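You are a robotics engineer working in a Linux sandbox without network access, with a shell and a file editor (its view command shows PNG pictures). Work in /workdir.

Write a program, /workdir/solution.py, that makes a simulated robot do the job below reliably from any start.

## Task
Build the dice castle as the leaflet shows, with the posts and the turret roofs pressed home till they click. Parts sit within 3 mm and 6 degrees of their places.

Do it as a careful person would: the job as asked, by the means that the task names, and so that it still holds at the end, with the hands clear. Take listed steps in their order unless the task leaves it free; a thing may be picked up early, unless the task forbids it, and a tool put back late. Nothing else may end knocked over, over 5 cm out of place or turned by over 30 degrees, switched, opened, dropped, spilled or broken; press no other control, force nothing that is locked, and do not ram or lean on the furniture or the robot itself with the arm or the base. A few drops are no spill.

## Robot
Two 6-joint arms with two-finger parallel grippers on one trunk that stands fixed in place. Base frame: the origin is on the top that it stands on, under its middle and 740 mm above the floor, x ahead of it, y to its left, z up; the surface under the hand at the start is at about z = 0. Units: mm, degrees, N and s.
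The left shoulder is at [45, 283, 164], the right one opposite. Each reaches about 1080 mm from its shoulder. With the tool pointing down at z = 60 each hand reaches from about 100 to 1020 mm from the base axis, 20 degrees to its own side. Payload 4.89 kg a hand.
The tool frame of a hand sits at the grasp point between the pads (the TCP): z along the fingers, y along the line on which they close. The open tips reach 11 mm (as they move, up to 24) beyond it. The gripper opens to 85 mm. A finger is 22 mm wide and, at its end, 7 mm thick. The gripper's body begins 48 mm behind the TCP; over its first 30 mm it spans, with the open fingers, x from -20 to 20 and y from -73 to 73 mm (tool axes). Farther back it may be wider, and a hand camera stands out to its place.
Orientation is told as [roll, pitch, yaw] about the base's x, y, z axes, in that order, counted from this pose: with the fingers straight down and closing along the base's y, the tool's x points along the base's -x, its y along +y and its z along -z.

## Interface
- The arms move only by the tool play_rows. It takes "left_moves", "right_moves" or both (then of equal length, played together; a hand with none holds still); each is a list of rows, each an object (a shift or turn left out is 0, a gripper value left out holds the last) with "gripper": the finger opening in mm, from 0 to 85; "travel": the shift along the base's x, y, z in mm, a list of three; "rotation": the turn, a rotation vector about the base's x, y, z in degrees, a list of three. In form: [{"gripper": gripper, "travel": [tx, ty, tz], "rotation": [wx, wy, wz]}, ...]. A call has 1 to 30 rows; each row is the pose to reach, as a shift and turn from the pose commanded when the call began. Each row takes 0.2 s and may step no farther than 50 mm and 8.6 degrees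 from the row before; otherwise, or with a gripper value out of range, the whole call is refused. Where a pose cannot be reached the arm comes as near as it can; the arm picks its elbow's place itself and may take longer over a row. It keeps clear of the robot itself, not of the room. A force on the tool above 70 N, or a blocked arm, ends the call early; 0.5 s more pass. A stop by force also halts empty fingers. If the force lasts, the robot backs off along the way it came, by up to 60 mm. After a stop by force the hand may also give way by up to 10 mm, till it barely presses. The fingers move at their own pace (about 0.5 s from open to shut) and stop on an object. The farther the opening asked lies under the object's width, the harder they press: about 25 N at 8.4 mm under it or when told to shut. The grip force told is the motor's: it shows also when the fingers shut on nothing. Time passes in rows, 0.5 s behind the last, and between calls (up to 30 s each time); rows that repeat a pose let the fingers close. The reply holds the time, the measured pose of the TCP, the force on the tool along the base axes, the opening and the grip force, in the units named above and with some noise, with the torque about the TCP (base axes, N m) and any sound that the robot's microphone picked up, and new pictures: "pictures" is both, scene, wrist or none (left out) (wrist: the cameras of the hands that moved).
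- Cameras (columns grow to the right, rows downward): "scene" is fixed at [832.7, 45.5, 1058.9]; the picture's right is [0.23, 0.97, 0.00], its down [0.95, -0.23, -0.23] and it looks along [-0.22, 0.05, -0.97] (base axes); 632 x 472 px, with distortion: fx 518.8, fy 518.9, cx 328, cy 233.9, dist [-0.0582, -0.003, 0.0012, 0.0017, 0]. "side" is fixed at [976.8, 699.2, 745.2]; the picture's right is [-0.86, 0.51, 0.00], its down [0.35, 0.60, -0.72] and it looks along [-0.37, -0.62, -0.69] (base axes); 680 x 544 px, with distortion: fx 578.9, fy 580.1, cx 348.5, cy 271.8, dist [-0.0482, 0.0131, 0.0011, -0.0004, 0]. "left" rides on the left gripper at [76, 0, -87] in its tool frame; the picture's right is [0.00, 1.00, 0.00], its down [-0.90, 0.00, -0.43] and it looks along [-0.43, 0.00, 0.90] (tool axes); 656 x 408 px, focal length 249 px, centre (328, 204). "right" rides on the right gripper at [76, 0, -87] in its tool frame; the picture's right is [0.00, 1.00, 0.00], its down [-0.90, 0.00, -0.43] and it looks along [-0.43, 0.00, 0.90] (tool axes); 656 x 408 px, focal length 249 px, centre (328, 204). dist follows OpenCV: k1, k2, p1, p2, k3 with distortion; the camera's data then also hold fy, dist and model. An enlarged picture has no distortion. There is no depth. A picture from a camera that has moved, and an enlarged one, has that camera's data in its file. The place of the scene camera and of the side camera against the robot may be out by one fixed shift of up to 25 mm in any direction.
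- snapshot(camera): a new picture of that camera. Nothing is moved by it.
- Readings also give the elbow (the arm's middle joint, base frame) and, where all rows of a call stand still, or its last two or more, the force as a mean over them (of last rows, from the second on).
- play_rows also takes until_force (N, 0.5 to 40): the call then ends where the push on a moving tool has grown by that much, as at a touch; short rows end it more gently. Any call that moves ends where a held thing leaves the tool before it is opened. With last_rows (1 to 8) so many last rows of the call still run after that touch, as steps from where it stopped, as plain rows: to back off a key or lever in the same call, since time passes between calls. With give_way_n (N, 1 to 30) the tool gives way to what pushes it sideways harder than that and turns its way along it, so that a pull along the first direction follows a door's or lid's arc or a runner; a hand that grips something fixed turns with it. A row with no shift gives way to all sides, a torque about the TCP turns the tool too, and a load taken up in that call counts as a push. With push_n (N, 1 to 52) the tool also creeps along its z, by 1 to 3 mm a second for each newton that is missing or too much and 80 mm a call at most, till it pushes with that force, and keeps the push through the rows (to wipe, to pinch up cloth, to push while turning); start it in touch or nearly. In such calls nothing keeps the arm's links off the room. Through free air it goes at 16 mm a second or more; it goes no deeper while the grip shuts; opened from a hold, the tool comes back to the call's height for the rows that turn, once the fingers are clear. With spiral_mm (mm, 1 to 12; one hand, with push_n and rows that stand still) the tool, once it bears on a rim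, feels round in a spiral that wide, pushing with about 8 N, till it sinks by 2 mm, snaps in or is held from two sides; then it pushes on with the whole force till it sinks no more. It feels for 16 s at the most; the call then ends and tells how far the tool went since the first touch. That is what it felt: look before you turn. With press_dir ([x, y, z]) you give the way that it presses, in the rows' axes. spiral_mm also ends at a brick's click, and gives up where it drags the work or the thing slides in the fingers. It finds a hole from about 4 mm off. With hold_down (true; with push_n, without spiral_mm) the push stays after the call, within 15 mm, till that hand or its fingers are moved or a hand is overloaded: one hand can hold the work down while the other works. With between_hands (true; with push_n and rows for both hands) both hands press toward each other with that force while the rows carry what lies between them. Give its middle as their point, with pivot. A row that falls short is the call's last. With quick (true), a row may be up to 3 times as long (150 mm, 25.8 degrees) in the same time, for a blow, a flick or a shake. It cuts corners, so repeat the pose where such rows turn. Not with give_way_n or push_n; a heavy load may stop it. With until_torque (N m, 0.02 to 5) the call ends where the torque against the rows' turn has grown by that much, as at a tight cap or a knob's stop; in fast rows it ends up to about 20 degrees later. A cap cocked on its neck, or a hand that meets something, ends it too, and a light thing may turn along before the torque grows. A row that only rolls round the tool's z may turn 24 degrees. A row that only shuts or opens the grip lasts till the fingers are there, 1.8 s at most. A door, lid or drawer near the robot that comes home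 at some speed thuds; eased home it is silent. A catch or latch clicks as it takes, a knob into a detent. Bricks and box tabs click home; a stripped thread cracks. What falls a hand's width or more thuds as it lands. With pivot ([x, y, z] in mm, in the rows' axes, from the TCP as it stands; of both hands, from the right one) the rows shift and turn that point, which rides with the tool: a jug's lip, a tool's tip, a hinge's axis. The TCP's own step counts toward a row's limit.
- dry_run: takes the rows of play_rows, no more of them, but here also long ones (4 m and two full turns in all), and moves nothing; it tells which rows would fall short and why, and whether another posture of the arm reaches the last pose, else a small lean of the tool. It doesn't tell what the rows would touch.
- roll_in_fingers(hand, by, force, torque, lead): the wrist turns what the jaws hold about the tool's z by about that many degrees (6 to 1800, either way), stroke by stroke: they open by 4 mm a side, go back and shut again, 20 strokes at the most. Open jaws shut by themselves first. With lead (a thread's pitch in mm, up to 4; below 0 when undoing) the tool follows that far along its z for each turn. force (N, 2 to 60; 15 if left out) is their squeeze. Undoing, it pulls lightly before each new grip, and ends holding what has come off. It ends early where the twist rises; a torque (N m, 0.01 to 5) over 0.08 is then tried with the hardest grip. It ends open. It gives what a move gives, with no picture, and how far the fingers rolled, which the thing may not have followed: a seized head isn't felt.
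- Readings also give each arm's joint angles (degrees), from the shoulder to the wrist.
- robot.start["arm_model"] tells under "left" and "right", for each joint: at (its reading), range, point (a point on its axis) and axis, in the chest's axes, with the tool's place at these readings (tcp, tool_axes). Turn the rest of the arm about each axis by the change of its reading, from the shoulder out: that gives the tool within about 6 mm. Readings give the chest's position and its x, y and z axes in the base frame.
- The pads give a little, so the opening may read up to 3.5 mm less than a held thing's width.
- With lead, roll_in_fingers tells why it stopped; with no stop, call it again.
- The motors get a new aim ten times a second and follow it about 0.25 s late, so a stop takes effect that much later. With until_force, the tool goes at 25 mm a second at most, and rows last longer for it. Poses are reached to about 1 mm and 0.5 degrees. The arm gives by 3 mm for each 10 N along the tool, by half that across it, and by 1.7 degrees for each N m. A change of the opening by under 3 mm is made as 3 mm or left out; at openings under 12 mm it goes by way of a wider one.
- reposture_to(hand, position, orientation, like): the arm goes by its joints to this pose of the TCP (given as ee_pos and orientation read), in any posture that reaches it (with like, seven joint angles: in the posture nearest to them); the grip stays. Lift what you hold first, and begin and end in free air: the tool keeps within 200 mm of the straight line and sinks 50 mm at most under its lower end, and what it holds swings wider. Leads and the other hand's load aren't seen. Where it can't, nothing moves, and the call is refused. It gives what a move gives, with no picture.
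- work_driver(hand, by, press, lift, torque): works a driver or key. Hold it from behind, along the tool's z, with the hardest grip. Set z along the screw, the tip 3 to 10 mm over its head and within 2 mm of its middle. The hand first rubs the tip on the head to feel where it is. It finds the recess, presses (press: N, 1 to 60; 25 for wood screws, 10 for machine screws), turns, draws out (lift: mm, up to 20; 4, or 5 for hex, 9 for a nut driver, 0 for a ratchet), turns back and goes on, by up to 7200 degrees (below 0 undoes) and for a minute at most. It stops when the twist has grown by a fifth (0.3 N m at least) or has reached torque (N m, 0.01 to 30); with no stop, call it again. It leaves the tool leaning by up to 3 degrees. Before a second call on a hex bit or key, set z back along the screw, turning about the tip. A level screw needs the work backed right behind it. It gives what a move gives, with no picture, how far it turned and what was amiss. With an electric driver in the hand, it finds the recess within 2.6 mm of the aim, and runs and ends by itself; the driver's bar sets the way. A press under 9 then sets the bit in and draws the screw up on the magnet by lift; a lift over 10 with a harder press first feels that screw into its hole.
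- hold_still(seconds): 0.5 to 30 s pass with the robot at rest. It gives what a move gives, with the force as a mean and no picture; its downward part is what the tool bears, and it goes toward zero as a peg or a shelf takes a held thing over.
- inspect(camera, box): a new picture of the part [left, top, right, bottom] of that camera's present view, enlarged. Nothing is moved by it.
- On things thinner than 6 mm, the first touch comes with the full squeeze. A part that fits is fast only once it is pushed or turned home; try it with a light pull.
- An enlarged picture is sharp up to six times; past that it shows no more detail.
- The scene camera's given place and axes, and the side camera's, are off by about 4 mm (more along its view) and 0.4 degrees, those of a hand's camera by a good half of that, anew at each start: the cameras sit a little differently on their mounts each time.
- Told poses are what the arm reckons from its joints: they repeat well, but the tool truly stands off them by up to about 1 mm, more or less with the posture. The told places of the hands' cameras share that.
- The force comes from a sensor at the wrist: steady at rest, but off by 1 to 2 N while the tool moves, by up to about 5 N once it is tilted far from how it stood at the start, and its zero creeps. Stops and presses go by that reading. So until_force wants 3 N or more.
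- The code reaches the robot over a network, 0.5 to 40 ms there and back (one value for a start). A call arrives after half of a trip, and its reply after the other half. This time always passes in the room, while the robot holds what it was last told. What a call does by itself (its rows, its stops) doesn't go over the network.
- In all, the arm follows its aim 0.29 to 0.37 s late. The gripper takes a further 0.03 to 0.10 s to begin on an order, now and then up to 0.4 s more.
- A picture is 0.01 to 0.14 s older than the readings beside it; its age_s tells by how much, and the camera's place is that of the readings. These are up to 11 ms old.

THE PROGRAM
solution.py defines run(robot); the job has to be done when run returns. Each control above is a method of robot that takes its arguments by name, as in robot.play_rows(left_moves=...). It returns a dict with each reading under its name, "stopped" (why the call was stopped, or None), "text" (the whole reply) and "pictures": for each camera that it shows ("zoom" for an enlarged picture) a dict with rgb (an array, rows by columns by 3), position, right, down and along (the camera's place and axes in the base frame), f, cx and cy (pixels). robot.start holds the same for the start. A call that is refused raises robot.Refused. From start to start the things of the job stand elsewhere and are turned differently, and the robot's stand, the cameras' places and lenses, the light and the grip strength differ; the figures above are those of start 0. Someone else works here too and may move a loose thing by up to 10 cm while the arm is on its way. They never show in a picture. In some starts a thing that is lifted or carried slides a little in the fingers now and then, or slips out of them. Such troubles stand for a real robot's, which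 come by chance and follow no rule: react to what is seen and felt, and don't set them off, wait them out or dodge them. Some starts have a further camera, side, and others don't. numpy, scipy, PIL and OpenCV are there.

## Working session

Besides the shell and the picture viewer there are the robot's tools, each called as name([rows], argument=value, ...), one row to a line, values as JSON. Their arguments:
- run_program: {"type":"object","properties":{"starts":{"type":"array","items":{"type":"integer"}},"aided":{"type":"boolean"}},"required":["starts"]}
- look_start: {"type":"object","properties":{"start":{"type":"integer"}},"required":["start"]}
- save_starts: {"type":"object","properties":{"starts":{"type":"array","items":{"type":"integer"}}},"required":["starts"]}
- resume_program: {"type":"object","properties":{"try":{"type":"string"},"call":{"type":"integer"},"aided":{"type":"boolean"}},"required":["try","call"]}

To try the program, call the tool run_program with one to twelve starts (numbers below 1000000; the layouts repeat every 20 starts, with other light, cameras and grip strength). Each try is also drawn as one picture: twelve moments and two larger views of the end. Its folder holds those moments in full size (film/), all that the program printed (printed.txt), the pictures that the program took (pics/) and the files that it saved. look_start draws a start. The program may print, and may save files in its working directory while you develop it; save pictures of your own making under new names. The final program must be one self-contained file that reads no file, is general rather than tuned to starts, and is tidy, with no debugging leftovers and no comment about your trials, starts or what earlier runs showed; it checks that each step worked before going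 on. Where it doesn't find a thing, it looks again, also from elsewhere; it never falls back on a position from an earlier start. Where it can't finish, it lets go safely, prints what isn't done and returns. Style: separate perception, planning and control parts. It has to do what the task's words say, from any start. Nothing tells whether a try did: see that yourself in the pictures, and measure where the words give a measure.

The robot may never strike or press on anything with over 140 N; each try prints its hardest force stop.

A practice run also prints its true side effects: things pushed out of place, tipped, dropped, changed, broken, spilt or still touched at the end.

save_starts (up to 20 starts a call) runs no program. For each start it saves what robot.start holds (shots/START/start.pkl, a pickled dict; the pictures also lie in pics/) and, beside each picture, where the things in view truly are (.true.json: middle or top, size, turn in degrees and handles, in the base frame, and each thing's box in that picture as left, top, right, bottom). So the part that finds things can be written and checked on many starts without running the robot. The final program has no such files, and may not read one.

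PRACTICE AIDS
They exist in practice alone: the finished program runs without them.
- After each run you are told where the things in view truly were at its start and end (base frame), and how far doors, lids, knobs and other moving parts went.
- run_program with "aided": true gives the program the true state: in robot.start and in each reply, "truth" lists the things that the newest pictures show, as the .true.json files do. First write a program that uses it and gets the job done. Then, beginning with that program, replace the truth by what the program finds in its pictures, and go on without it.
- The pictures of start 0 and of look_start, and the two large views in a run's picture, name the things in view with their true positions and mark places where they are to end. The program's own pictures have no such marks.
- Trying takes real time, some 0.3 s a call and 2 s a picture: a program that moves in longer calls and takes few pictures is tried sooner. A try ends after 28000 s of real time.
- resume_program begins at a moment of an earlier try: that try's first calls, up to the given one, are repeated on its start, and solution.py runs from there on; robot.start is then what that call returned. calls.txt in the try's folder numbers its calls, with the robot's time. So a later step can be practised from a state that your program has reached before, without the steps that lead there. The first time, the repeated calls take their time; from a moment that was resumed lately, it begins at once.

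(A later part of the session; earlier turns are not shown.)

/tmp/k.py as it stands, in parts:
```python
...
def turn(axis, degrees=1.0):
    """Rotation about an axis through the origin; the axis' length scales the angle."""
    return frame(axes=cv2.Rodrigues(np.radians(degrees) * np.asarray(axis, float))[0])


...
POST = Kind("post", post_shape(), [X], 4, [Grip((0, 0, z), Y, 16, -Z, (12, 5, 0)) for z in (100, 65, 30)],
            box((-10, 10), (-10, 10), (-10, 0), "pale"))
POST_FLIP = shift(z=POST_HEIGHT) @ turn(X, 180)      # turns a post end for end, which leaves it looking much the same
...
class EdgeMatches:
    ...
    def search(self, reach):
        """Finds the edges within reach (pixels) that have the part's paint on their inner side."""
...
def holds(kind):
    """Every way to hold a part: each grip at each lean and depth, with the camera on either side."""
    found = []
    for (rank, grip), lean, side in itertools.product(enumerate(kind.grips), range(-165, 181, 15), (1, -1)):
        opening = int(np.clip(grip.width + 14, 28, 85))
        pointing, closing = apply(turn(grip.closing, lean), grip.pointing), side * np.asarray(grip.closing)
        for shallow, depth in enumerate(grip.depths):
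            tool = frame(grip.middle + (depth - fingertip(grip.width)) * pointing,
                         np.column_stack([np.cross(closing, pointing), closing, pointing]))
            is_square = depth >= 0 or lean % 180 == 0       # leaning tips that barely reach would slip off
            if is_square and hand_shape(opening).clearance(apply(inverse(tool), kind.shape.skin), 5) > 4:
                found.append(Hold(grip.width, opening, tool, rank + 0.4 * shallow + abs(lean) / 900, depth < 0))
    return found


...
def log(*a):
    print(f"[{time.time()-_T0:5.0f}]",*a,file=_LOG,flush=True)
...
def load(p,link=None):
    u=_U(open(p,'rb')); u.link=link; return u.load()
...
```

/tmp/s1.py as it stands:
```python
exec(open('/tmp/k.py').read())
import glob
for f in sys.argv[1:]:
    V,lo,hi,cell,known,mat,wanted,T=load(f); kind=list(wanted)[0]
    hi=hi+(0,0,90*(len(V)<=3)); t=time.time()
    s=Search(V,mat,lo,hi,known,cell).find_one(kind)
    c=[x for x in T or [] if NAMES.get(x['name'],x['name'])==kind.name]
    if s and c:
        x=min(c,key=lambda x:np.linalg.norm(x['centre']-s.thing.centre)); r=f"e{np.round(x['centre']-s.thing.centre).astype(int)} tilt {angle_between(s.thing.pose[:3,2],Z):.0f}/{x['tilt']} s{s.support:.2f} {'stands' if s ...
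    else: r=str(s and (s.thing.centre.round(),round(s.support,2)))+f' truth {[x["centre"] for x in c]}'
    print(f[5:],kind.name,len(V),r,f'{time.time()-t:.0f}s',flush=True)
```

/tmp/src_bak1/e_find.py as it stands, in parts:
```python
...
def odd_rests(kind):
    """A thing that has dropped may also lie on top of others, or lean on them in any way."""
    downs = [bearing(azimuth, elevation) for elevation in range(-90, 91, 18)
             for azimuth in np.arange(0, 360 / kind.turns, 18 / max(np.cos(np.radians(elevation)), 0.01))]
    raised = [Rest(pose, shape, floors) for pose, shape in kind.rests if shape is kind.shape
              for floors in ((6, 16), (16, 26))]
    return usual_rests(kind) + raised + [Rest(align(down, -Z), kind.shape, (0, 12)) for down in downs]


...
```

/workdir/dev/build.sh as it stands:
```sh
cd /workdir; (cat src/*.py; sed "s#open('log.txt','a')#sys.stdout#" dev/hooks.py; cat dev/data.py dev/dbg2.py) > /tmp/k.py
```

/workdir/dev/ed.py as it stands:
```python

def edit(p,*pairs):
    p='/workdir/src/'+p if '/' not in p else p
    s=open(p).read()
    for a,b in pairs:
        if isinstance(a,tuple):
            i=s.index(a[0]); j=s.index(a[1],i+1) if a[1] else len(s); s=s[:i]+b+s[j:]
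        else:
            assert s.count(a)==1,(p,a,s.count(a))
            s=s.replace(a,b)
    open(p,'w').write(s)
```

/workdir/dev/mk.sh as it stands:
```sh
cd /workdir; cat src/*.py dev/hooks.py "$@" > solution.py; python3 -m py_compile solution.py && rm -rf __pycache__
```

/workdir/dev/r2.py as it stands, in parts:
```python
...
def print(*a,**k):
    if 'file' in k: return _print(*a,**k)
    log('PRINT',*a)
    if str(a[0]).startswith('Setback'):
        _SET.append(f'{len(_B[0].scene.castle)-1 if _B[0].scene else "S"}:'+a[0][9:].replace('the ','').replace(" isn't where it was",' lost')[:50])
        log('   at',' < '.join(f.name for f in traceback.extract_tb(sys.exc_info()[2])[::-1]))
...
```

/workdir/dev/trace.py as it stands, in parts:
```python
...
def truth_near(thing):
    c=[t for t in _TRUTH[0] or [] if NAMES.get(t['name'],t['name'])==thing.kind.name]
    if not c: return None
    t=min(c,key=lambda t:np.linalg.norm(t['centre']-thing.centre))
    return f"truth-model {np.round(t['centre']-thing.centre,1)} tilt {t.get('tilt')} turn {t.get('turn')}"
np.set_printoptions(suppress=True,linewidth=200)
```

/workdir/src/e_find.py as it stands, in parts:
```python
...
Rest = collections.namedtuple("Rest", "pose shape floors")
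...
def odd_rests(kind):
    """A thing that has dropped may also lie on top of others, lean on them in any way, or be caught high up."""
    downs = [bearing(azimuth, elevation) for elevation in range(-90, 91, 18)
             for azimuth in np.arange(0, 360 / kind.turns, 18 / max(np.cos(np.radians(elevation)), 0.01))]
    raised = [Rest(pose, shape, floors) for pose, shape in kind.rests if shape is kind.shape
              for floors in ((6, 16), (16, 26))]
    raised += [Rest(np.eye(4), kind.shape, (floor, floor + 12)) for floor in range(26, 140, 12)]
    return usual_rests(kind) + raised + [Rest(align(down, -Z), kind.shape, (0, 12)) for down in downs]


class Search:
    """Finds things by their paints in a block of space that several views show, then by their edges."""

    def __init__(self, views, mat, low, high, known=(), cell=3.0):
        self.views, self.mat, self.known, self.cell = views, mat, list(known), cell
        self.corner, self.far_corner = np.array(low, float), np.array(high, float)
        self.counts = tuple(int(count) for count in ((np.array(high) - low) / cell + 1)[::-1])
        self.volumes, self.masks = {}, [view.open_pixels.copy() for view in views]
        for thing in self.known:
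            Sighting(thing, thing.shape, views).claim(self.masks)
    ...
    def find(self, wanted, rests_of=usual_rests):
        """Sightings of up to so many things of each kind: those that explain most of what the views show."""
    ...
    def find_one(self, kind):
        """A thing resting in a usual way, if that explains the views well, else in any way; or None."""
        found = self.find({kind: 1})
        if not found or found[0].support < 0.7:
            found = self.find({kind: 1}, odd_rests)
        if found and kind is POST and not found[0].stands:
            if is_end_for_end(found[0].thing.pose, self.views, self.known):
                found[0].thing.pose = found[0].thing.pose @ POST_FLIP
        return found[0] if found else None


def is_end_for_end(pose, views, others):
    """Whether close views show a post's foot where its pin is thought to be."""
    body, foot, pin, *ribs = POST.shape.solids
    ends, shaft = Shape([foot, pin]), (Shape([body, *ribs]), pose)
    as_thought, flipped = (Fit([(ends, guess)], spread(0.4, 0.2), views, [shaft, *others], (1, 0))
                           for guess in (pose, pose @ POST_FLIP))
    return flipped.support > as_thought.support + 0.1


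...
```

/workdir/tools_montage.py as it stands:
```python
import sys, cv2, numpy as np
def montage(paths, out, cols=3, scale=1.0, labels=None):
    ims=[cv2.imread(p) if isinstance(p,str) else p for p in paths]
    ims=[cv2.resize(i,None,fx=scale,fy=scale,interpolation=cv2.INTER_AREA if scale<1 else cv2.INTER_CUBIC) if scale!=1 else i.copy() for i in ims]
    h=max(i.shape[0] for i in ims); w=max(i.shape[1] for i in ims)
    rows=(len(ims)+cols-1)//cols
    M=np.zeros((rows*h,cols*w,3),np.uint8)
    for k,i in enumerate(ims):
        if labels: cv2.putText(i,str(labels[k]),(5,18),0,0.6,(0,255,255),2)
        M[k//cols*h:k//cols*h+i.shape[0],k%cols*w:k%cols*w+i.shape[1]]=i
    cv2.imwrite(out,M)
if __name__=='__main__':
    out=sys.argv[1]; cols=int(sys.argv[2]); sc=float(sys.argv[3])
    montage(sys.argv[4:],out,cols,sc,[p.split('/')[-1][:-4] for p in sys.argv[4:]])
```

```bash
cd /workdir; cat > /tmp/e.py <<'E'
exec(open('/workdir/dev/ed.py').read())
edit('e_find.py',
('''    """A thing that has dropped may also lie on top of others, lean on them in any way, or be caught high up."""''',
 '''    """A thing that has dropped may also lie on top of others, or lean on them in any way."""'''),
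("""    raised += [Rest(np.eye(4), kind.shape, (floor, floor + 12)) for floor in range(26, 140, 12)]
""",""),
('''class Search:
''','''def perched_rests(kind):
    """It may even have been caught about upright, on its stand or on the tower."""
    return [Rest(turn(Y, lean), kind.shape, (floor, floor + 12)) for lean in (0, 18, -18) for floor in range(8, 140, 12)]


class Search:
'''),
(('''        found = self.find({kind: 1})
''','''def is_end_for_end'''),
'''        found = []
        for rests_of in (usual_rests, odd_rests, perched_rests):
            found += self.find({kind: 1}, rests_of)
            best = max(found, key=lambda one: one.worth, default=None)
            if best and best.support > 0.7:
                break
        if best and kind is POST and not best.stands and is_end_for_end(best.thing.pose, self.views, self.known):
            best.thing.pose = best.thing.pose @ POST_FLIP
        return best


'''))
E
python3 /tmp/e.py; sh dev/build.sh
(python3 /tmp/s1.py runs/042_start98/search13{3,4,5,6}.pkl > /tmp/o1.txt 2>&1 &  python3 /tmp/s1.py runs/042_start98/search13{7,8,9}.pkl runs/042_start88/search137.pkl > /tmp/o2.txt 2>&1; wait); cat /tmp/o1.txt /tmp/o2.txt
```

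```text
042_start98/search133.pkl yellow baffle 3 e[ 0 -1  0] tilt 15/15 s0.80  12s
042_start98/search134.pkl yellow baffle 3 e[ 0 -1  0] tilt 15/15 s0.93  16s
042_start98/search135.pkl yellow baffle 3 e[-1  0  0] tilt 15/15 s0.85  11s
042_start98/search136.pkl yellow baffle 8 e[ 0 -1  0] tilt 14/15 s0.88  28s
042_start98/search137.pkl yellow baffle 3 e[0 0 0] tilt 15/15 s0.84  14s
042_start98/search138.pkl yellow baffle 3 e[ 0 -1  0] tilt 15/15 s0.82  13s
042_start98/search139.pkl yellow baffle 3 e[ 0 -1  0] tilt 15/15 s0.94  16s
042_start88/search137.pkl orange baffle 3 None truth [[583.0, 182.0, 72.0]] 12s
```

```bash
cd /workdir; ls runs/039_start8{2,4,5,6}/search*.pkl runs/042_start{83,87,99}/search*.pkl runs/042_start88/search0*.pkl runs/042_start98/search0*.pkl | wc -l
cat > /tmp/pick.py <<'E'
import re,glob
out=[]
for d in glob.glob('runs/039_*')+glob.glob('runs/042_*')+glob.glob('runs/038_*')+glob.glob('runs/041_*'):
    L=open(d+'/log.txt').read().split('\n'); n=0
    for a,b in zip(L,L[1:]):
        m=re.search(r'saved search (\d+)',b)
        if m and 'search' in a:
            s=re.search(r' s(\d\.\d\d) ',a); s=float(s.group(1)) if s else 0
            if s<0.72 and not ('start98' in d and 'yellow' in a) and not('start88' in d and 'orange' in a):
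                n+=1
                if n<=7: out.append((f'{d}/search{int(m.group(1)):03d}.pkl',s,re.sub(r'.*(tilt \d+ s.*)',r'\1',a)[:90]))
for o in out: print(*o)
open('/tmp/list.txt','w').write('\n'.join(o[0] for o in out)+'\n')
E
python3 /tmp/pick.py > /tmp/old.txt; wc -l /tmp/list.txt; split -n r/2 /tmp/list.txt /tmp/lst; (python3 /tmp/s1.py $(cat /tmp/lstaa) > /tmp/o1.txt 2>&1 &  python3 /tmp/s1.py $(cat /tmp/lstab) > /tmp/o2.txt 2>&1; wait); sort /tmp/o1.txt /tmp/o2.txt > /tmp/new.txt; sort /tmp/old.txt | cut -d' ' -f3- | sed 's/truth-model//; s/turn.*//' | cut -c1-60 | paste /tmp/new.txt - | cut -c1-170
```

```text
286
42 /tmp/list.txt
039_start82/search047.pkl plain wall 3 None truth [[503.0, 304.0, 62.0]] 11s	[  474]   search plain wall 3 views -> None (7s)
039_start82/search055.pkl plain wall 3 e[ 9 14 -7] tilt 40/46 s0.51  14s	tilt 40 s0.51  [ 8.9 14.1 -7.1] tilt 46 
039_start82/search057.pkl plain wall 3 e[ -1 -10 -10] tilt 139/46 s0.45  13s	tilt 139 s0.45  [ -0.7 -10.2 -10.1] tilt 46 
039_start82/search065.pkl plain wall 3 None truth [[503.0, 304.0, 62.0]] 12s	[  969]   search plain wall 3 views -> None (8s)
039_start82/search070.pkl plain wall 3 e[ 2  3 -3] tilt 39/47 s0.53  10s	tilt 39 s0.53  [ 2.1  2.7 -3. ] tilt 47 
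039_start82/search074.pkl plain wall 3 e[ -53   92 -136] tilt 17/90 s0.36  11s	[ 1216]   search plain wall 3 views -> None (5s)
039_start82/search075.pkl plain wall 3 None truth [[499.0, 324.0, 54.0]] 20s	[ 1240]   search plain wall 3 views -> None (11s)
039_start84/search117.pkl orange baffle 3 e[0 0 1] tilt 73/73 s0.67  19s	tilt 73 s0.67  [-0.2 -0.4  0.7] tilt 73 
039_start84/search137.pkl yellow baffle 3 None truth [[469.0, 249.0, 17.0]] 12s	[  878]   search yellow baffle 3 views -> None (10s)
039_start85/search004.pkl ramp 3 e[-1 -1 -1] tilt 1/0 s0.66  16s	tilt 1 s0.66  [-0.5 -1.1 -1.2] tilt 0 
039_start85/search026.pkl post 3 e[-1 -4  8] tilt 0/0 s0.67  11s	tilt 0 s0.67  [-1.3 -3.7  8.3] tilt 0 
039_start85/search037.pkl post 3 e[ 0 -1  0] tilt 0/0 s0.69  11s	tilt 0 s0.69  [-0.2 -1.  -0.2] tilt 0 
039_start85/search041.pkl post 3 e[  7 -38   3] tilt 90/90 s0.52  9s	tilt 90 s0.52  [  6.7 -37.9   2.6] tilt 90 
039_start85/search053.pkl post 3 e[ 15  -5 -14] tilt 112/90 s0.40  5s	tilt 74 s0.40  [ 11.7  -4.4 -11.1] tilt 90 
039_start85/search121.pkl window wall 3 e[ 1  0 -2] tilt 4/4 s0.67  20s	tilt 7 s0.66  [ 3.8 -1.6 -2.4] tilt 4 
039_start85/search124.pkl window wall 3 e[ 1 -1 -1] tilt 4/4 s0.67  11s	tilt 4 s0.67  [ 0.6 -0.5 -1.3] tilt 4 
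039_start86/search026.pkl post 3 e[-1  1  0] tilt 90/90 s0.68  14s	tilt 90 s0.69  [-0.9  0.7 -0.1] tilt 90 
039_start86/search092.pkl window wall 3 e[-10   0  10] tilt 92/107 s0.40  13s	[  663]   search window wall 3 views -> None (11s)
039_start86/search107.pkl window wall 3 e[-1 -1 -1] tilt 107/107 s0.63  21s	tilt 107 s0.63  [-0.6 -0.6 -0.9] tilt 107 
039_start86/search200.pkl roof 3 None truth [[364.0, -292.0, 8.0], [533.0, -231.0, 14.0]] 2s	[ 1223]   search roof 3 views -> None (2s)
039_start86/search201.pkl roof 8 e[ 0 -1  0] tilt 114/115 s0.57  12s	tilt 41 s0.62  [  1.5  -8.7 -10.2] tilt 115 
041_start85/search066.pkl window wall 3 e[ 0  0 -1] tilt 3/3 s0.68  16s	tilt 3 s0.68  [-0.3 -0.4 -1. ] tilt 3 
041_start85/search067.pkl window wall 3 e[ 0  0 -1] tilt 3/3 s0.63  16s	tilt 3 s0.63  [-0.4 -0.  -0.7] tilt 3 
041_start85/search069.pkl window wall 3 e[-1  6  1] tilt 2/2 s0.48  19s	[  374]   search window wall 3 views -> None (11s)
041_start85/search070.pkl window wall 8 e[0 0 0] tilt 1/2 s0.59  34s	tilt 1 s0.59  [-0.5 -0.1 -0.1] tilt 2 
041_start85/search071.pkl window wall 3 e[0 0 0] tilt 2/2 s0.65  16s	tilt 0 s0.67  [-0.7 -0.3 -0.5] tilt 0 
041_start85/search072.pkl window wall 3 e[ 0  2 -2] tilt 3/0 s0.52  14s	tilt 3 s0.57  [ 0.1  1.3 -1.2] tilt 0 
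041_start85/search074.pkl window wall 3 e[0 0 0] tilt 2/2 s0.80  14s	tilt 0 s0.64  [-0.7  1.5  0.3] tilt 2 
042_start83/search172.pkl roof 3 e[-12 -76   0] tilt 115/115 s0.70  3s	tilt 115 s0.70  [-12.2 -75.8  -0.3] tilt 115 
042_start83/search174.pkl roof 3 e[   7 -111   -9] tilt 2/115 s0.71  2s	tilt 2 s0.71  [   6.6 -110.5   -8.6] tilt 115 
042_start83/search203.pkl roof 3 e[0 0 0] tilt 115/115 s0.66  3s	tilt 115 s0.66  [ 0.  -0.3 -0.1] tilt 115 
042_start83/search233.pkl banner 3 e[-1  0  0] tilt 95/95 s0.71  1s	tilt 95 s0.71  [-0.6 -0.  -0.5] tilt 95 
042_start83/search235.pkl banner 3 e[0 0 0] tilt 95/95 s0.69  10s	tilt 95 s0.69  [ 0.1  0.  -0.3] tilt 95 
042_start87/search043.pkl post 3 e[-2  1 -4] tilt 87/87 s0.68  14s	tilt 87 s0.68  [-1.6  1.  -3.6] tilt 87 
042_start87/search050.pkl post 3 e[-1  0 -1] tilt 87/87 s0.68  13s	tilt 87 s0.67  [-0.8 -0.6 -1.2] tilt 87 
042_start87/search133.pkl orange baffle 3 e[-1 -2  0] tilt 73/73 s0.70  6s	tilt 73 s0.70  [-0.7 -1.6 -0.3] tilt 73 
042_start88/search045.pkl post 3 e[0 0 0] tilt 90/90 s0.70  15s	tilt 90 s0.70  [-0.1 -0.2  0.1] tilt 90 
042_start88/search050.pkl post 1 None truth [[547.0, 221.0, 75.0], [547.0, 149.0, 75.0], [547.0, 41.0, 14.0], [619.0, 149.0, 75.0]] 4s	[ 1232]   search post 1 views -> No
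042_start88/search111.pkl window wall 3 e[ 0  1 -1] tilt 10/10 s0.80  15s	[ 1454]   search window wall 3 views -> None (9s)
042_start99/search019.pkl post 3 e[-1 -2  8] tilt 86/79 s0.71  1s	tilt 86 s0.71  [-1.3 -2.1  7.6] tilt 79 
042_start99/search060.pkl post 3 e[0 0 0] tilt 95/95 s0.70  12s	tilt 95 s0.70  [ 0.1 -0.2 -0.2] tilt 95 
042_start99/search121.pkl plain wall 3 e[ 0  0 -1] tilt 90/90 s0.69  14s	tilt 90 s0.69  [-0.2 -0.1 -0.8] tilt 90 
```

```bash
cd /workdir; grep "STATE 10a1 " runs/042_start98/log.txt; echo /workdir/runs/042_start98/state_10a1.pkl > dev/resume.txt; echo 12 > dev/upto.txt; sh dev/mk.sh dev/trace.py dev/r2.py; grep -E "STEP|DROP|PRINT|plan " runs/042_start99/log.txt | sed -n '/STEP 5/,$p' | head -24 | cut -c1-170; grep STATE runs/042_start99/log.txt | sed -n 8,20p
```

```text
[  749] STATE 10a1 call 424 t 985.6
[  619] STEP 5 plain wall
[  619]   plan plain wall [500.1 375.5   6. ] rpy[ 0.  -0.  -0.5] truth-model [ 2.9 -0.5  0. ] tilt 4 turn None 0.0 l0w3>l0
[  626] DROP plain wall [506.9 360.2 166.7] rpy[ 0.2 -0.2 -0.1]
[  627] PRINT Setback: the plain wall isn't where it was
[  656]   plan plain wall [588.4 436.8   9.5] rpy[-168.3   89.8   67. ] truth-model [ 0.1 -0.7 -1.3] tilt 90 turn None 7.5 l15w63>>r0
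[  665] PRINT Setback: the left arm fell short
[  670]   plan plain wall [588.4 436.8   9.5] rpy[-168.3   89.8   67. ] truth-model [-1.9  1.3 -1.3] tilt 90 turn None 7.7 l15w63>>r0
[  678] PRINT Setback: the left arm fell short
[  689]   plan plain wall [588.4 436.8   9.5] rpy[-168.3   89.8   67. ] truth-model [-3.9  4.3 -1.3] tilt 90 turn None 8.3 l15w63>>r0
[  694] PRINT Setback: the left arm fell short
[  701]   plan plain wall [588.4 436.8   9.5] rpy[-168.3   89.8   67. ] truth-model [-3.9  4.3 -1.3] tilt 90 turn None 9.0 l15w63>>r0
[  711] PRINT Setback: the left arm was stopped: stopped in row 1 (left hand): the held thing left the tool; the commanded pose is now the measured one
[  716]   plan plain wall [588.4 436.8   9.5] rpy[-168.3   89.8   67. ] truth-model [-10.9  11.3  -1.3] tilt 90 turn None 8.6 l15w63>>r0
[  722] PRINT Setback: the plain wall isn't where it was
[  757]   plan plain wall [519.9 366.5   8.8] rpy[ 72.7  89.7 126.9] truth-model [-0.2 -0.1 -0.8] tilt 90 turn None NONE
[  757] PRINT Setback: the plain wall isn't where it was
[  792]   plan plain wall [520.1 366.8   8.8] rpy[102.7  89.3 156.8] truth-model [-0.5 -0.2 -0.7] tilt 90 turn None NONE
[  792] PRINT Setback: the plain wall isn't where it was
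[  820]   plan plain wall [578.2 448.1   9.5] rpy[143.7  88.8  18.2] truth-model [-0.2 -0.4 -0.7] tilt 90 turn None NONE
[  821] PRINT Setback: the plain wall isn't where it was
[  854]   plan plain wall [579.2 448.    9.6] rpy[-162.1   89.4   71.9] truth-model [-0.8 -0.5 -1.1] tilt 90 turn None 10.7 l16w63>>r0
[  866] PRINT Setback: the left arm fell short
[  870]   plan plain wall [579.2 448.    9.6] rpy[-162.1   89.4   71.9] truth-model [-8.8  8.5 -1.1] tilt 90 turn None 12.3 l16w63>>r0
[  872] PRINT Setback: the plain wall isn't where it was
[  367] STATE 3a1 call 205 t 455.2
[  423] STATE 4 call 242 t 535.2
[  619] STATE 5 call 420 t 859.3
[  627] STATE 5a1 call 430 t 877.9
[  665] STATE 5a2 call 451 t 933.1
[  678] STATE 5a3 call 457 t 947.0
[  694] STATE 5a4 call 458 t 953.1
[  711] STATE 5a5 call 466 t 969.2
[  722] STATE 5a6 call 468 t 974.6
[  757] STATE 5a7 call 482 t 1009.1
[  792] STATE 5a8 call 498 t 1064.7
[  821] STATE 5a9 call 512 t 1108.7
[  866] STATE 5a10 call 536 t 1180.8
```

resume_program(try="042_start98", call=424, aided=true)

```text
start 98: the program ran to its end; ended at 1148 s after 60 calls; force stops 0; side effects: none; picture: runs/043_start98/film.png
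truly, at the start (base frame, mm): dice ramp middle [645.0, -277.0, 26.0], turned 3.0 degrees; battlement ring middle [420.0, -243.0, 16.0], turned -80.0 degrees; gate wall middle [501.0, 175.0, 56.0], turned 90.0 degrees; plain wall middle [501.0, 275.0, 56.0], turned 90.0 degrees; window wall middle [530.0, 359.0, 62.0], turned -180.0 degrees; window wall middle [530.0, 420.0, 62.0], turned -180.0 degrees; orange baffle middle [601.0, 418.0, 26.0], turned -85.0 degrees; yellow baffle middle [631.0, 285.0, 58.0], turned 90.0 degrees; banner middle [730.0, 185.0, 44.0], turned 90.0 degrees; banner middle [730.0, 285.0, 44.0], turned 90.0 degrees; corner post middle [500.0, -95.0, 71.0], turned 90.0 degrees; corner post middle [500.0, -160.0, 71.0], turned 90.0 degrees; corner post middle [500.0, -225.0, 71.0], turned 90.0 degrees; corner post middle [500.0, -290.0, 71.0], turned 90.0 degrees; turret roof middle [643.0, -57.0, 14.0], turned 24.0 degrees; turret roof middle [462.0, 6.0, 14.0], turned 80.0 degrees
truly, at the end (base frame, mm): dice ramp middle [584.0, 35.0, 29.0], turned 90.0 degrees; battlement ring middle [583.0, 35.0, 145.0], turned 0.0 degrees; gate wall middle [619.0, 35.0, 70.0], turned -90.0 degrees; plain wall middle [547.0, 35.0, 70.0], turned 90.0 degrees; window wall middle [583.0, 0.0, 76.0], turned -180.0 degrees; window wall middle [583.0, 71.0, 76.0], turned 180.0 degrees; orange baffle middle [603.0, 35.0, 98.0], turned 90.0 degrees; yellow baffle middle [564.0, 35.0, 109.0], turned 90.0 degrees; banner middle [730.0, 185.0, 44.0], turned 90.0 degrees; banner middle [730.0, 285.0, 44.0], turned 90.0 degrees; corner post middle [547.0, 71.0, 75.0], turned 90.0 degrees; corner post middle [547.0, -1.0, 75.0], turned 90.0 degrees; corner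 post middle [619.0, -1.0, 75.0], turned 89.0 degrees; corner post middle [619.0, 71.0, 75.0], turned 90.0 degrees; turret roof middle [643.0, -57.0, 14.0], turned 24.0 degrees; turret roof middle [462.0, 6.0, 14.0], turned 80.0 degrees
stopped at 12 []
```

```bash
cd /workdir; echo /workdir/runs/042_start99/state_5a1.pkl > dev/resume.txt; echo 6 > dev/upto.txt
```

```text
(no output)
```

resume_program(try="042_start99", call=430, aided=true)

```text
start 99: the program ran to its end; ended at 1869 s after 341 calls; force stops 0; side effects: none; picture: runs/044_start99/film.png
truly, at the start (base frame, mm): dice ramp middle [595.0, -181.0, 26.0], turned 57.0 degrees; battlement ring middle [594.0, -67.0, 19.0], turned 0.0 degrees; gate wall middle [501.0, 275.0, 56.0], turned 90.0 degrees; plain wall middle [501.0, 375.0, 56.0], turned 90.0 degrees; window wall middle [530.0, 459.0, 62.0], turned -180.0 degrees; window wall middle [530.0, 519.0, 62.0], turned -180.0 degrees; orange baffle middle [634.0, 275.0, 46.0], turned 90.0 degrees; yellow baffle middle [631.0, 385.0, 58.0], turned 90.0 degrees; banner middle [730.0, 285.0, 44.0], turned 90.0 degrees; banner middle [730.0, 385.0, 44.0], turned 90.0 degrees; corner post middle [500.0, 5.0, 71.0], turned 90.0 degrees; corner post middle [500.0, -60.0, 71.0], turned 90.0 degrees; corner post middle [500.0, -125.0, 71.0], turned 90.0 degrees; corner post middle [500.0, -190.0, 71.0], turned 90.0 degrees; turret roof middle [671.0, -158.0, 14.0], turned 62.0 degrees; turret roof middle [444.0, -102.0, 8.0], turned 52.0 degrees
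truly, at the end (base frame, mm): dice ramp middle [585.0, 135.0, 29.0], turned 90.0 degrees; battlement ring middle [595.0, -68.0, 19.0], turned 0.0 degrees; gate wall middle [503.0, 275.0, 56.0], turned 90.0 degrees; plain wall middle [560.0, 396.0, 8.0], turned 145.0 degrees; window wall middle [530.0, 457.0, 61.0], turned 180.0 degrees; window wall middle [530.0, 517.0, 61.0], turned 180.0 degrees; orange baffle middle [634.0, 275.0, 46.0], turned 90.0 degrees; yellow baffle middle [631.0, 385.0, 58.0], turned 90.0 degrees; banner middle [730.0, 285.0, 44.0], turned 90.0 degrees; banner middle [730.0, 385.0, 44.0], turned 90.0 degrees; corner post middle [548.0, 171.0, 75.0], turned 90.0 degrees; corner post middle [620.0, 171.0, 77.0], turned 90.0 degrees; corner post middle [548.0, 99.0, 75.0], turned -90.0 degrees; corner post middle [620.0, 99.0, 75.0], turned 90.0 degrees; turret roof middle [671.0, -158.0, 14.0], turned 62.0 degrees; turret roof middle [444.0, -102.0, 8.0], turned 55.0 degrees
GAVE UP ['5:plain wall lost', '5:plain wall lost', '5:plain wall lost', '5:plain wall lost', '5:plain wall lost', '5:plain wall lost', '5:plain wall lost', '5:plain wall lost', '5:plain wall lost', '5:plain wall lost', '5:plain wall lost', '5:plain wall lost', '5:plain wall lost', '5:plain wall lost', '5:plain wall lost', '5:plain wall lost', '5:plain wall lost', '5:plain wall lost', '5:plain wall lost', '5:plain wall lost']
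```

```bash
cd /workdir; grep -E "STEP|DROP|PRINT|plan |heard|search " runs/044_start99/log.txt | grep -v saved | head -30 | cut -c1-170; grep -E "heard" runs/042_start99/log.txt | cut -c1-200
cat > /tmp/v1.py <<'E'
exec(open('/tmp/k.py').read())
import glob
f=sorted(glob.glob('runs/044_start99/search*.pkl'))
rows=[]
for f in (f[0],f[2]):
    V,lo,hi,cell,known,mat,wanted,T=load(f)
    rows.append(np.hstack([v.rgb[...,::-1] for v in V[:3]]))
cv2.imwrite('/tmp/a.png',np.vstack(rows))
E
python3 /tmp/v1.py
```

```text
[  376] STEP 5 plain wall
[  389]   search plain wall 3 views -> [587.9 437.1   9.5] rpy[-169.2   89.    66. ] tilt 91 s0.90 truth-model [ 0.7 -1.1 -0.7] tilt 90 turn None (2s)
[  403]   search plain wall 3 views -> [530.9 354.5   9.4] rpy[-103.2   89.4  -48. ] tilt 90 s0.74 truth-model [ 0.5 -0.5 -1.3] tilt 90 turn None (2s)
[  405]   plan plain wall [530.9 354.5   9.4] rpy[-103.2   89.4  -48. ] truth-model [ 0.5 -0.5 -1.3] tilt 90 turn None NONE
[  406] PRINT Setback: the plain wall isn't where it was
[  417]   search plain wall 3 views -> [530.4 354.2   9.6] rpy[-96.6  89.6 -41.6] tilt 90 s0.85 truth-model [ 1.  -0.2 -1.5] tilt 90 turn None (2s)
[  429]   search plain wall 3 views -> [530.9 354.2   9.3] rpy[ 99.2  89.5 154.3] tilt 90 s0.73 truth-model [ 0.6 -0.2 -1.3] tilt 90 turn None (2s)
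[  431]   plan plain wall [530.9 354.2   9.3] rpy[ 99.2  89.5 154.3] truth-model [ 0.6 -0.2 -1.3] tilt 90 turn None NONE
[  432] PRINT Setback: the plain wall isn't where it was
[  445]   search plain wall 3 views -> [588.7 436.5  10.5] rpy[-136.9   89.    98.2] tilt 91 s0.85 truth-model [-0.1 -0.5 -1.8] tilt 90 turn None (2s)
[  459]   search plain wall 3 views -> [530.7 354.4   9.3] rpy[-149.3   89.8  -94.1] tilt 90 s0.79 truth-model [ 0.7 -0.4 -1.1] tilt 90 turn None (3s)
[  461]   plan plain wall [530.7 354.4   9.3] rpy[-149.3   89.8  -94.1] truth-model [ 0.7 -0.4 -1.1] tilt 90 turn None NONE
[  461] PRINT Setback: the plain wall isn't where it was
[  476]   search plain wall 3 views -> [588.6 436.3  10.2] rpy[-124.3   89.1  110.9] tilt 90 s0.84 truth-model [-0.  -0.2 -1.8] tilt 90 turn None (2s)
[  486]   search plain wall 3 views -> [530.7 354.7   8.6] rpy[-99.   89.4 -43.9] tilt 90 s0.77 truth-model [ 0.7 -0.8 -0.5] tilt 90 turn None (2s)
[  489]   plan plain wall [530.7 354.7   8.6] rpy[-99.   89.4 -43.9] truth-model [ 0.7 -0.8 -0.5] tilt 90 turn None NONE
[  489] PRINT Setback: the plain wall isn't where it was
[  504]   search plain wall 3 views -> [530.9 354.1   9.3] rpy[-11.4  89.8  43.8] tilt 90 s0.83 truth-model [ 0.6 -0.2 -1.4] tilt 90 turn None (2s)
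[  515]   search plain wall 3 views -> [588.7 436.6   9.4] rpy[-115.    88.7  120.1] tilt 91 s0.76 truth-model [-0.1 -0.6 -0.9] tilt 90 turn None (1s)
[  519]   plan plain wall [588.7 436.6   9.4] rpy[-115.    88.7  120.1] truth-model [-0.1 -0.6 -0.9] tilt 90 turn None 8.9 l1w63>>r0
[  528] PRINT Setback: the plain wall isn't where it was
[  539]   search plain wall 3 views -> [530.6 354.6   8.9] rpy[-48.2  89.8   7. ] tilt 90 s0.89 truth-model [ 0.9  0.4 -1. ] tilt 90 turn None (3s)
[  550]   search plain wall 3 views -> [588.1 437.4   9.4] rpy[ 96.5  88.7 -28.4] tilt 90 s0.78 truth-model [ 0.5 -0.4 -1.3] tilt 90 turn None (2s)
[  555]   plan plain wall [588.1 437.4   9.4] rpy[ 96.5  88.7 -28.4] truth-model [ 0.5 -0.4 -1.3] tilt 90 turn None 9.5 l1w63>>r0
[  563] PRINT Setback: the plain wall isn't where it was
[  574]   search plain wall 3 views -> [588.6 436.4   9.7] rpy[144.7  89.2  19.7] tilt 91 s0.86 truth-model [ 0.1 -0.5 -1.1] tilt 90 turn None (2s)
[  598]   search plain wall 3 views -> [531.4 354.2   9. ] rpy[ 94.3  89.5 149.3] tilt 90 s0.69 truth-model [-0.1 -0.2 -1. ] tilt 90 turn None (16s)
[  601]   plan plain wall [531.4 354.2   9. ] rpy[ 94.3  89.5 149.3] truth-model [-0.1 -0.2 -1. ] tilt 90 turn None NONE
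[  601] PRINT Setback: the plain wall isn't where it was
[  614]   search plain wall 3 views -> [589.3 436.3   9.6] rpy[-127.3   89.2  107.5] tilt 90 s0.85 truth-model [-0.5 -0.4 -1.1] tilt 90 turn None (2s)
[  228]   #92 t237.2 l {} pos[546.6, 99.2, 288.0] F[0.3, -0.2, -0.3] w24.9 heard: thud 
[  329]   #168 t393.1 l {} pos[546.7, 99.1, 163.4] F[0.3, -0.5, 13.9] w0.0 heard: snap 
[  351]   #187 t426.4 l {} pos[548.0, 170.8, 132.9] F[-1.6, 1.2, 13.9] w15.9 heard: snap 
[  365]   #202 t451.0 l {} pos[555.0, 0.2, 287.8] F[-0.2, 0.4, -0.6] w24.9 heard: thud 
[  415]   #233 t526.1 l {} pos[619.4, 99.2, 133.1] F[1.8, 0.3, 19.2] w15.9 heard: snap 
[  626]   #427 t873.8 l {} pos[506.5, 359.8, 271.7] F[0.1, 1.3, -0.1] w11.9 heard: thud 
```

View /tmp/a.png

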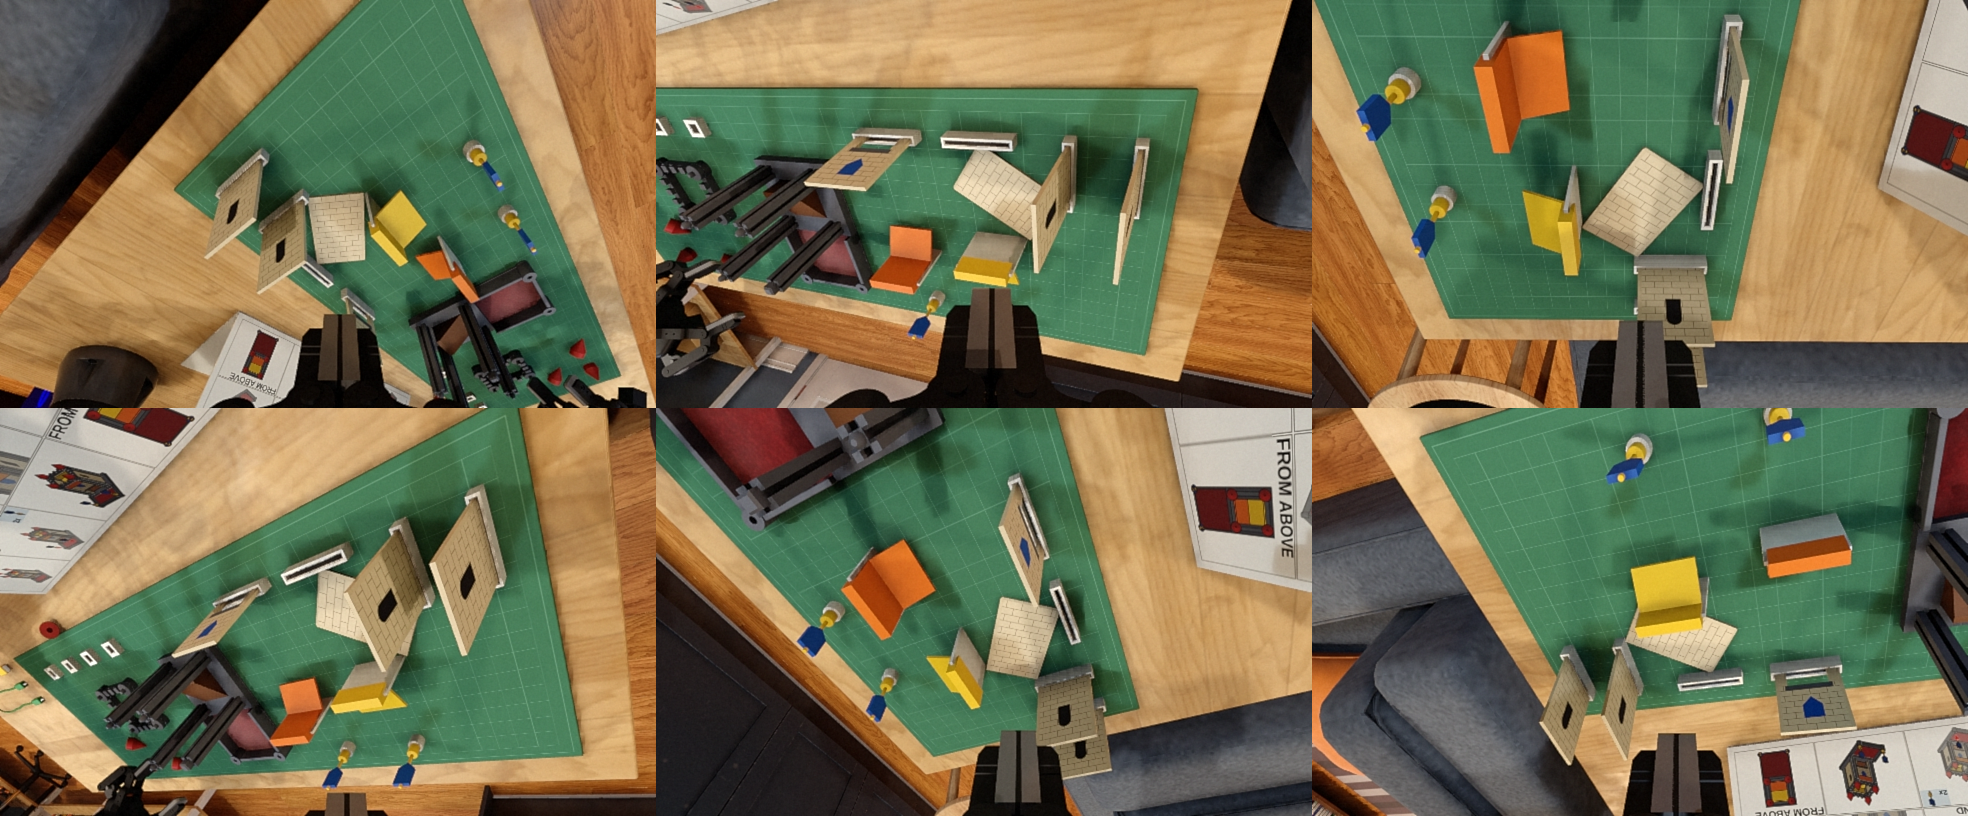

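```bash
cd /workdir; sed -n '/^\[  519\]   plan/,/^\[  539\]/p' runs/044_start99/log.txt | cut -c1-220 | head -14; sed -n '/^\[  555\]   plan/,/^\[  574\]/p' runs/044_start99/log.txt | cut -c1-220 | head -12; echo; sed -n '/STEP 4/,/STEP 5/p' runs/042_start99/log.txt | grep -v -E "own sup|saved" | cut -c1-200 | tail -60
```

```text
[  519]   plan plain wall [588.7 436.6   9.4] rpy[-115.    88.7  120.1] truth-model [-0.1 -0.6 -0.9] tilt 90 turn None 8.9 l1w63>>r0
[  523]    fit9 grasp plain wall v1 sup0.73 d[-0.4  0.1  0.9 -0.1  0.1  0.1] sd[0.1 0.1 0.2 0.2 0.4 0.1]
[  525]   #509 t1102.0 l {'until_force': 5} pos[548.2, 385.7, 23.1] F[0.2, 0.8, 2.2] w77.1 stopped in row 15 (left hand): TOUCH 
[  528] PRINT Setback: the plain wall isn't where it was
[  528]    at grasp < take < fetch < mount < _mount < persist
[  528] STATE 5a5 call 513 t 1107.5
[  529]   #514 tNone r {'camera': 'scene'} posNone FNone wNone taken 
[  539]   search plain wall 3 views -> [530.6 354.6   8.9] rpy[-48.2  89.8   7. ] tilt 90 s0.89 truth-model [ 0.9  0.4 -1. ] tilt 90 turn None (3s)
[  555]   plan plain wall [588.1 437.4   9.4] rpy[ 96.5  88.7 -28.4] truth-model [ 0.5 -0.4 -1.3] tilt 90 turn None 9.5 l1w63>>r0
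[  559]    fit12 grasp plain wall v1 sup0.70 d[ 0.3 -0.4 -0.1  0.5  0.6  0. ] sd[0.1 0.1 0.3 0.2 0.4 0.1]
[  561]   #532 t1160.9 l {'until_force': 5} pos[549.0, 386.4, 21.2] F[0.7, -0.3, 1.1] w77.1 stopped in row 15 (left hand): TOUCH 
[  563] PRINT Setback: the plain wall isn't where it was
[  563]    at grasp < take < fetch < mount < _mount < persist
[  563] STATE 5a6 call 536 t 1166.4
[  564]   #537 tNone r {'camera': 'scene'} posNone FNone wNone taken 
[  574]   search plain wall 3 views -> [588.6 436.4   9.7] rpy[144.7  89.2  19.7] tilt 91 s0.86 truth-model [ 0.1 -0.5 -1.1] tilt 90 turn None (2s)

[  456]    fit75 <genexpr> ? v2 sup0.27 d[ 0.2 -0.   0.1  0.   0.   0. ] sd[0.3 0.3 0.1 0.2 0.2 0.2]
[  459]    fit76 castle_views base v2 sup0.85 d[0.2 0.4 0.1 0.  0.2 0.1] sd[0.1 0.1 0.1 0.1 0.1 0.1]
[  459]    fit77 sight_load post v2 sup0.78 d[-0.  -0.2 -0.3  0.   0.  -0.1] sd[0.2 0.3 0.1 0.5 0.3 0.6]
[  459]    fit78 <genexpr> ? v2 sup0.39 d[ 0.6  0.4 -0.2  0.1 -0.1  0. ] sd[0.2 0.2 0.2 0.2 0.2 0.2]
[  460]    fit79 <genexpr> ? v2 sup0.27 d[-0.1 -0.2  0.4  0.1 -0.1 -0. ] sd[0.3 0.2 0.1 0.2 0.2 0.2]
[  461]   #269 t611.5 l {'until_force': 6} pos[599.8, 171.2, 144.7] F[-1.5, 3.0, 0.5] w15.9 stopped in row 8 (left hand): TOUCH 
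[  464]    fit80 castle_views base v2 sup0.86 d[0.1 0.5 0.1 0.  0.2 0.1] sd[0.1 0.1 0.1 0.1 0.1 0.1]
[  464]    fit81 sight_load post v2 sup0.77 d[-0.  -0.2  0.2  0.1  0.2 -0.1] sd[0.2 0.3 0.1 0.4 0.3 0.6]
[  465]    fit82 <genexpr> ? v2 sup0.40 d[ 0.7  0.2  0.1  0.2 -0.2  0. ] sd[0.2 0.2 0.1 0.2 0.2 0.2]
[  465]    fit83 <genexpr> ? v2 sup0.32 d[-0.  -0.1 -1.   0.  -0.  -0. ] sd[0.3 0.2 0.1 0.2 0.2 0.2]
[  466]   #274 t617.2 l {'until_force': 6} pos[599.5, 172.0, 144.7] F[-1.2, 2.5, 0.4] w15.9 stopped in row 8 (left hand): TOUCH 
[  472]    fit84 castle_views base v2 sup0.81 d[ 0.4  0.5 -0.4  0.1  0.1  0.2] sd[0.1 0.1 0.1 0.1 0.1 0.1]
[  473]    fit85 sight_load post v2 sup0.79 d[-0.3  0.3  0.3 -0.2  0.2 -0.7] sd[0.2 0.2 0.2 0.2 0.2 0.6]
[  473]    fit86 <genexpr> ? v2 sup0.31 d[-0.2  0.1  0.1 -0.   0.   0. ] sd[0.4 0.3 0.1 0.2 0.2 0.2]
[  473]    fit87 <genexpr> ? v2 sup0.16 d[ 0.1 -0.1  0.1  0.   0.   0. ] sd[0.4 0.4 0.1 0.2 0.2 0.2]
[  476]    fit88 castle_views base v2 sup0.80 d[ 0.4  0.4 -0.2  0.1  0.1  0.2] sd[0.1 0.1 0.1 0.1 0.1 0.1]
[  476]    fit89 sight_load post v2 sup0.74 d[-0.1 -0.5 -0.3 -0.4 -0.2 -0.5] sd[0.2 0.2 0.1 0.4 0.2 0.6]
[  476]    fit90 <genexpr> ? v2 sup0.21 d[-0.1  0.   0.2  0.  -0.   0. ] sd[0.4 0.3 0.1 0.2 0.2 0.2]
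[  476]    fit91 <genexpr> ? v2 sup0.19 d[ 0.1 -0.1 -0.2  0.  -0.   0. ] sd[0.3 0.3 0.1 0.2 0.2 0.2]
[  479]   #283 t629.8 l {'until_force': 6} pos[601.4, 171.2, 144.7] F[-1.6, 2.5, 0.7] w15.9 stopped in row 8 (left hand): TOUCH 
[  482]    fit92 castle_views base v2 sup0.82 d[ 0.3  0.5 -0.4  0.1  0.1  0.2] sd[0.1 0.1 0.1 0.1 0.1 0.1]
[  482]    fit93 sight_load post v2 sup0.68 d[ 0.3  0.4  0.9  0.2  0.1 -0.6] sd[0.2 0.3 0.1 0.5 0.2 0.6]
[  483]    fit94 <genexpr> ? v2 sup0.24 d[-0.  -0.3  0.1  0.1  0.   0. ] sd[0.4 0.3 0.1 0.2 0.2 0.2]
[  483]    fit95 <genexpr> ? v2 sup0.19 d[ 0.1 -0.3 -0.3  0.1 -0.   0. ] sd[0.3 0.2 0.1 0.2 0.2 0.2]
[  485]   #288 t635.6 l {'until_force': 6} pos[599.4, 170.6, 144.7] F[-1.4, 2.6, 0.1] w15.9 stopped in row 8 (left hand): TOUCH 
[  494]    fit96 castle_views base v2 sup0.87 d[0.3 0.2 0.3 0.1 0.2 0.1] sd[0.1 0.1 0.1 0.1 0.1 0.1]
[  494]    fit97 sight_load post v2 sup0.75 d[-0.5  0.2 -0.8  0.2  0.3  1. ] sd[0.2 0.2 0.2 0.2 0.2 0.7]
[  494]    fit98 <genexpr> ? v2 sup0.44 d[ 0.7  0.5 -0.   0.1 -0.2  0. ] sd[0.2 0.3 0.1 0.2 0.2 0.2]
[  494]    fit99 <genexpr> ? v2 sup0.21 d[ 0.  -0.   0.2  0.  -0.   0. ] sd[0.3 0.3 0.1 0.2 0.2 0.2]
[  497]    fit100 castle_views base v2 sup0.84 d[ 0.3  0.2  0.2 -0.   0.2  0. ] sd[0.1 0.1 0.1 0.1 0.1 0.1]
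[  497]    fit101 sight_load post v2 sup0.77 d[-0.  -0.5 -0.5 -0.   0.   0.7] sd[0.2 0.3 0.1 0.5 0.3 0.6]
[  497]    fit102 <genexpr> ? v2 sup0.38 d[ 0.7  0.5 -0.4  0.1 -0.2  0. ] sd[0.2 0.3 0.1 0.2 0.2 0.2]
[  498]    fit103 <genexpr> ? v2 sup0.28 d[ 0.5  0.5  0.2 -0.1  0.1 -0. ] sd[0.2 0.3 0.1 0.2 0.2 0.2]
[  499]   #299 t655.8 l {'until_force': 6} pos[600.5, 172.3, 144.5] F[-0.9, 2.9, 0.3] w15.9 stopped in row 8 (left hand): TOUCH 
[  502]    fit104 castle_views base v2 sup0.83 d[0.1 0.4 0.1 0.  0.2 0.1] sd[0.1 0.1 0.1 0.1 0.1 0.1]
[  503]    fit105 sight_load post v2 sup0.77 d[ 0.2 -0.2 -0.  -0.4  0.   0.2] sd[0.2 0.3 0.1 0.5 0.3 0.6]
[  503]    fit106 <genexpr> ? v2 sup0.41 d[ 0.6  0.2 -0.1  0.1 -0.2  0. ] sd[0.2 0.2 0.1 0.2 0.2 0.2]
[  503]    fit107 <genexpr> ? v2 sup0.18 d[-0.  -0.1 -0.4  0.  -0.1  0. ] sd[0.3 0.2 0.1 0.2 0.2 0.2]
[  505]   #304 t661.6 l {'until_force': 6} pos[600.3, 170.4, 144.4] F[-0.9, 2.2, 0.4] w15.9 stopped in row 8 (left hand): TOUCH 
[  508]    fit108 castle_views base v2 sup0.82 d[0.2 0.3 0.1 0.  0.2 0. ] sd[0.1 0.1 0.1 0.1 0.1 0.1]
[  508]    fit109 <lambda> post v2 sup0.84 d[-0.1 -0.1  0.   0.1  0.1  0. ] sd[0.2 0.3 0.1 0.3 0.2 0.6]
[  512]   #311 t672.8 l {'until_force': 3} pos[618.7, 171.5, 165.6] F[0.5, 0.2, 0.7] w0.0 stopped in row 11 (left hand): TOUCH 
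[  519]   #318 t684.7 l {'until_force': 3} pos[619.1, 98.6, 163.7] F[0.6, 0.6, 1.1] w0.0 stopped in row 12 (left hand): TOUCH 
[  526]   #325 t697.3 l {'until_force': 3} pos[546.5, 171.0, 163.6] F[0.7, 0.4, 1.2] w0.0 stopped in row 12 (left hand): TOUCH 
[  532]   #332 t709.0 l {'until_force': 3} pos[546.5, 98.5, 163.8] F[0.2, 0.5, 1.3] w0.0 stopped in row 12 (left hand): TOUCH 
[  539]   #339 t721.4 l {'until_force': 3} pos[618.4, 171.3, 165.6] F[0.6, 0.8, 1.7] w0.0 stopped in row 10 (left hand): TOUCH 
[  546]   #346 t733.0 l {'until_force': 3} pos[618.5, 98.5, 163.7] F[-0.3, 0.7, 1.2] w0.0 stopped in row 12 (left hand): TOUCH 
[  554]   #353 t745.5 l {'until_force': 3} pos[546.5, 171.1, 163.6] F[-0.2, 0.1, 1.4] w0.0 stopped in row 11 (left hand): TOUCH 
[  560]   #360 t757.1 l {'until_force': 3} pos[546.2, 99.1, 163.8] F[0.0, 0.6, 1.7] w0.0 stopped in row 11 (left hand): TOUCH 
[  566]   #367 t769.4 l {'until_force': 3} pos[619.0, 170.9, 165.6] F[0.2, 0.3, 1.2] w0.0 stopped in row 10 (left hand): TOUCH 
[  575]   #374 t781.1 l {'until_force': 3} pos[618.6, 98.5, 163.5] F[0.5, 0.0, 1.1] w0.0 stopped in row 12 (left hand): TOUCH 
[  582]   #381 t793.6 l {'until_force': 3} pos[546.5, 170.6, 163.8] F[0.2, 0.6, 0.6] w0.0 stopped in row 11 (left hand): TOUCH 
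[  589]   #388 t805.2 l {'until_force': 3} pos[546.4, 98.8, 163.8] F[0.6, 0.8, 0.8] w0.0 stopped in row 12 (left hand): TOUCH 
[  596]   #395 t817.4 l {'until_force': 3} pos[618.4, 170.8, 165.8] F[-0.3, 0.1, 0.9] w0.0 stopped in row 10 (left hand): TOUCH 
[  603]   #402 t829.0 l {'until_force': 3} pos[618.9, 98.2, 163.5] F[-0.4, 0.9, 1.9] w0.0 stopped in row 11 (left hand): TOUCH 
[  609]   #409 t841.6 l {'until_force': 3} pos[546.7, 170.0, 163.8] F[0.2, 0.6, 1.5] w0.0 stopped in row 12 (left hand): TOUCH 
[  615]   #416 t853.2 l {'until_force': 3} pos[547.3, 98.3, 163.5] F[0.0, 1.4, 1.1] w0.0 stopped in row 11 (left hand): TOUCH 
[  619]    truth-model [1.3 0.1 2. ] tilt 180 turn None clicks 3
[  619] STATE 5 call 420 t 859.3
[  619] STEP 5 plain wall
```

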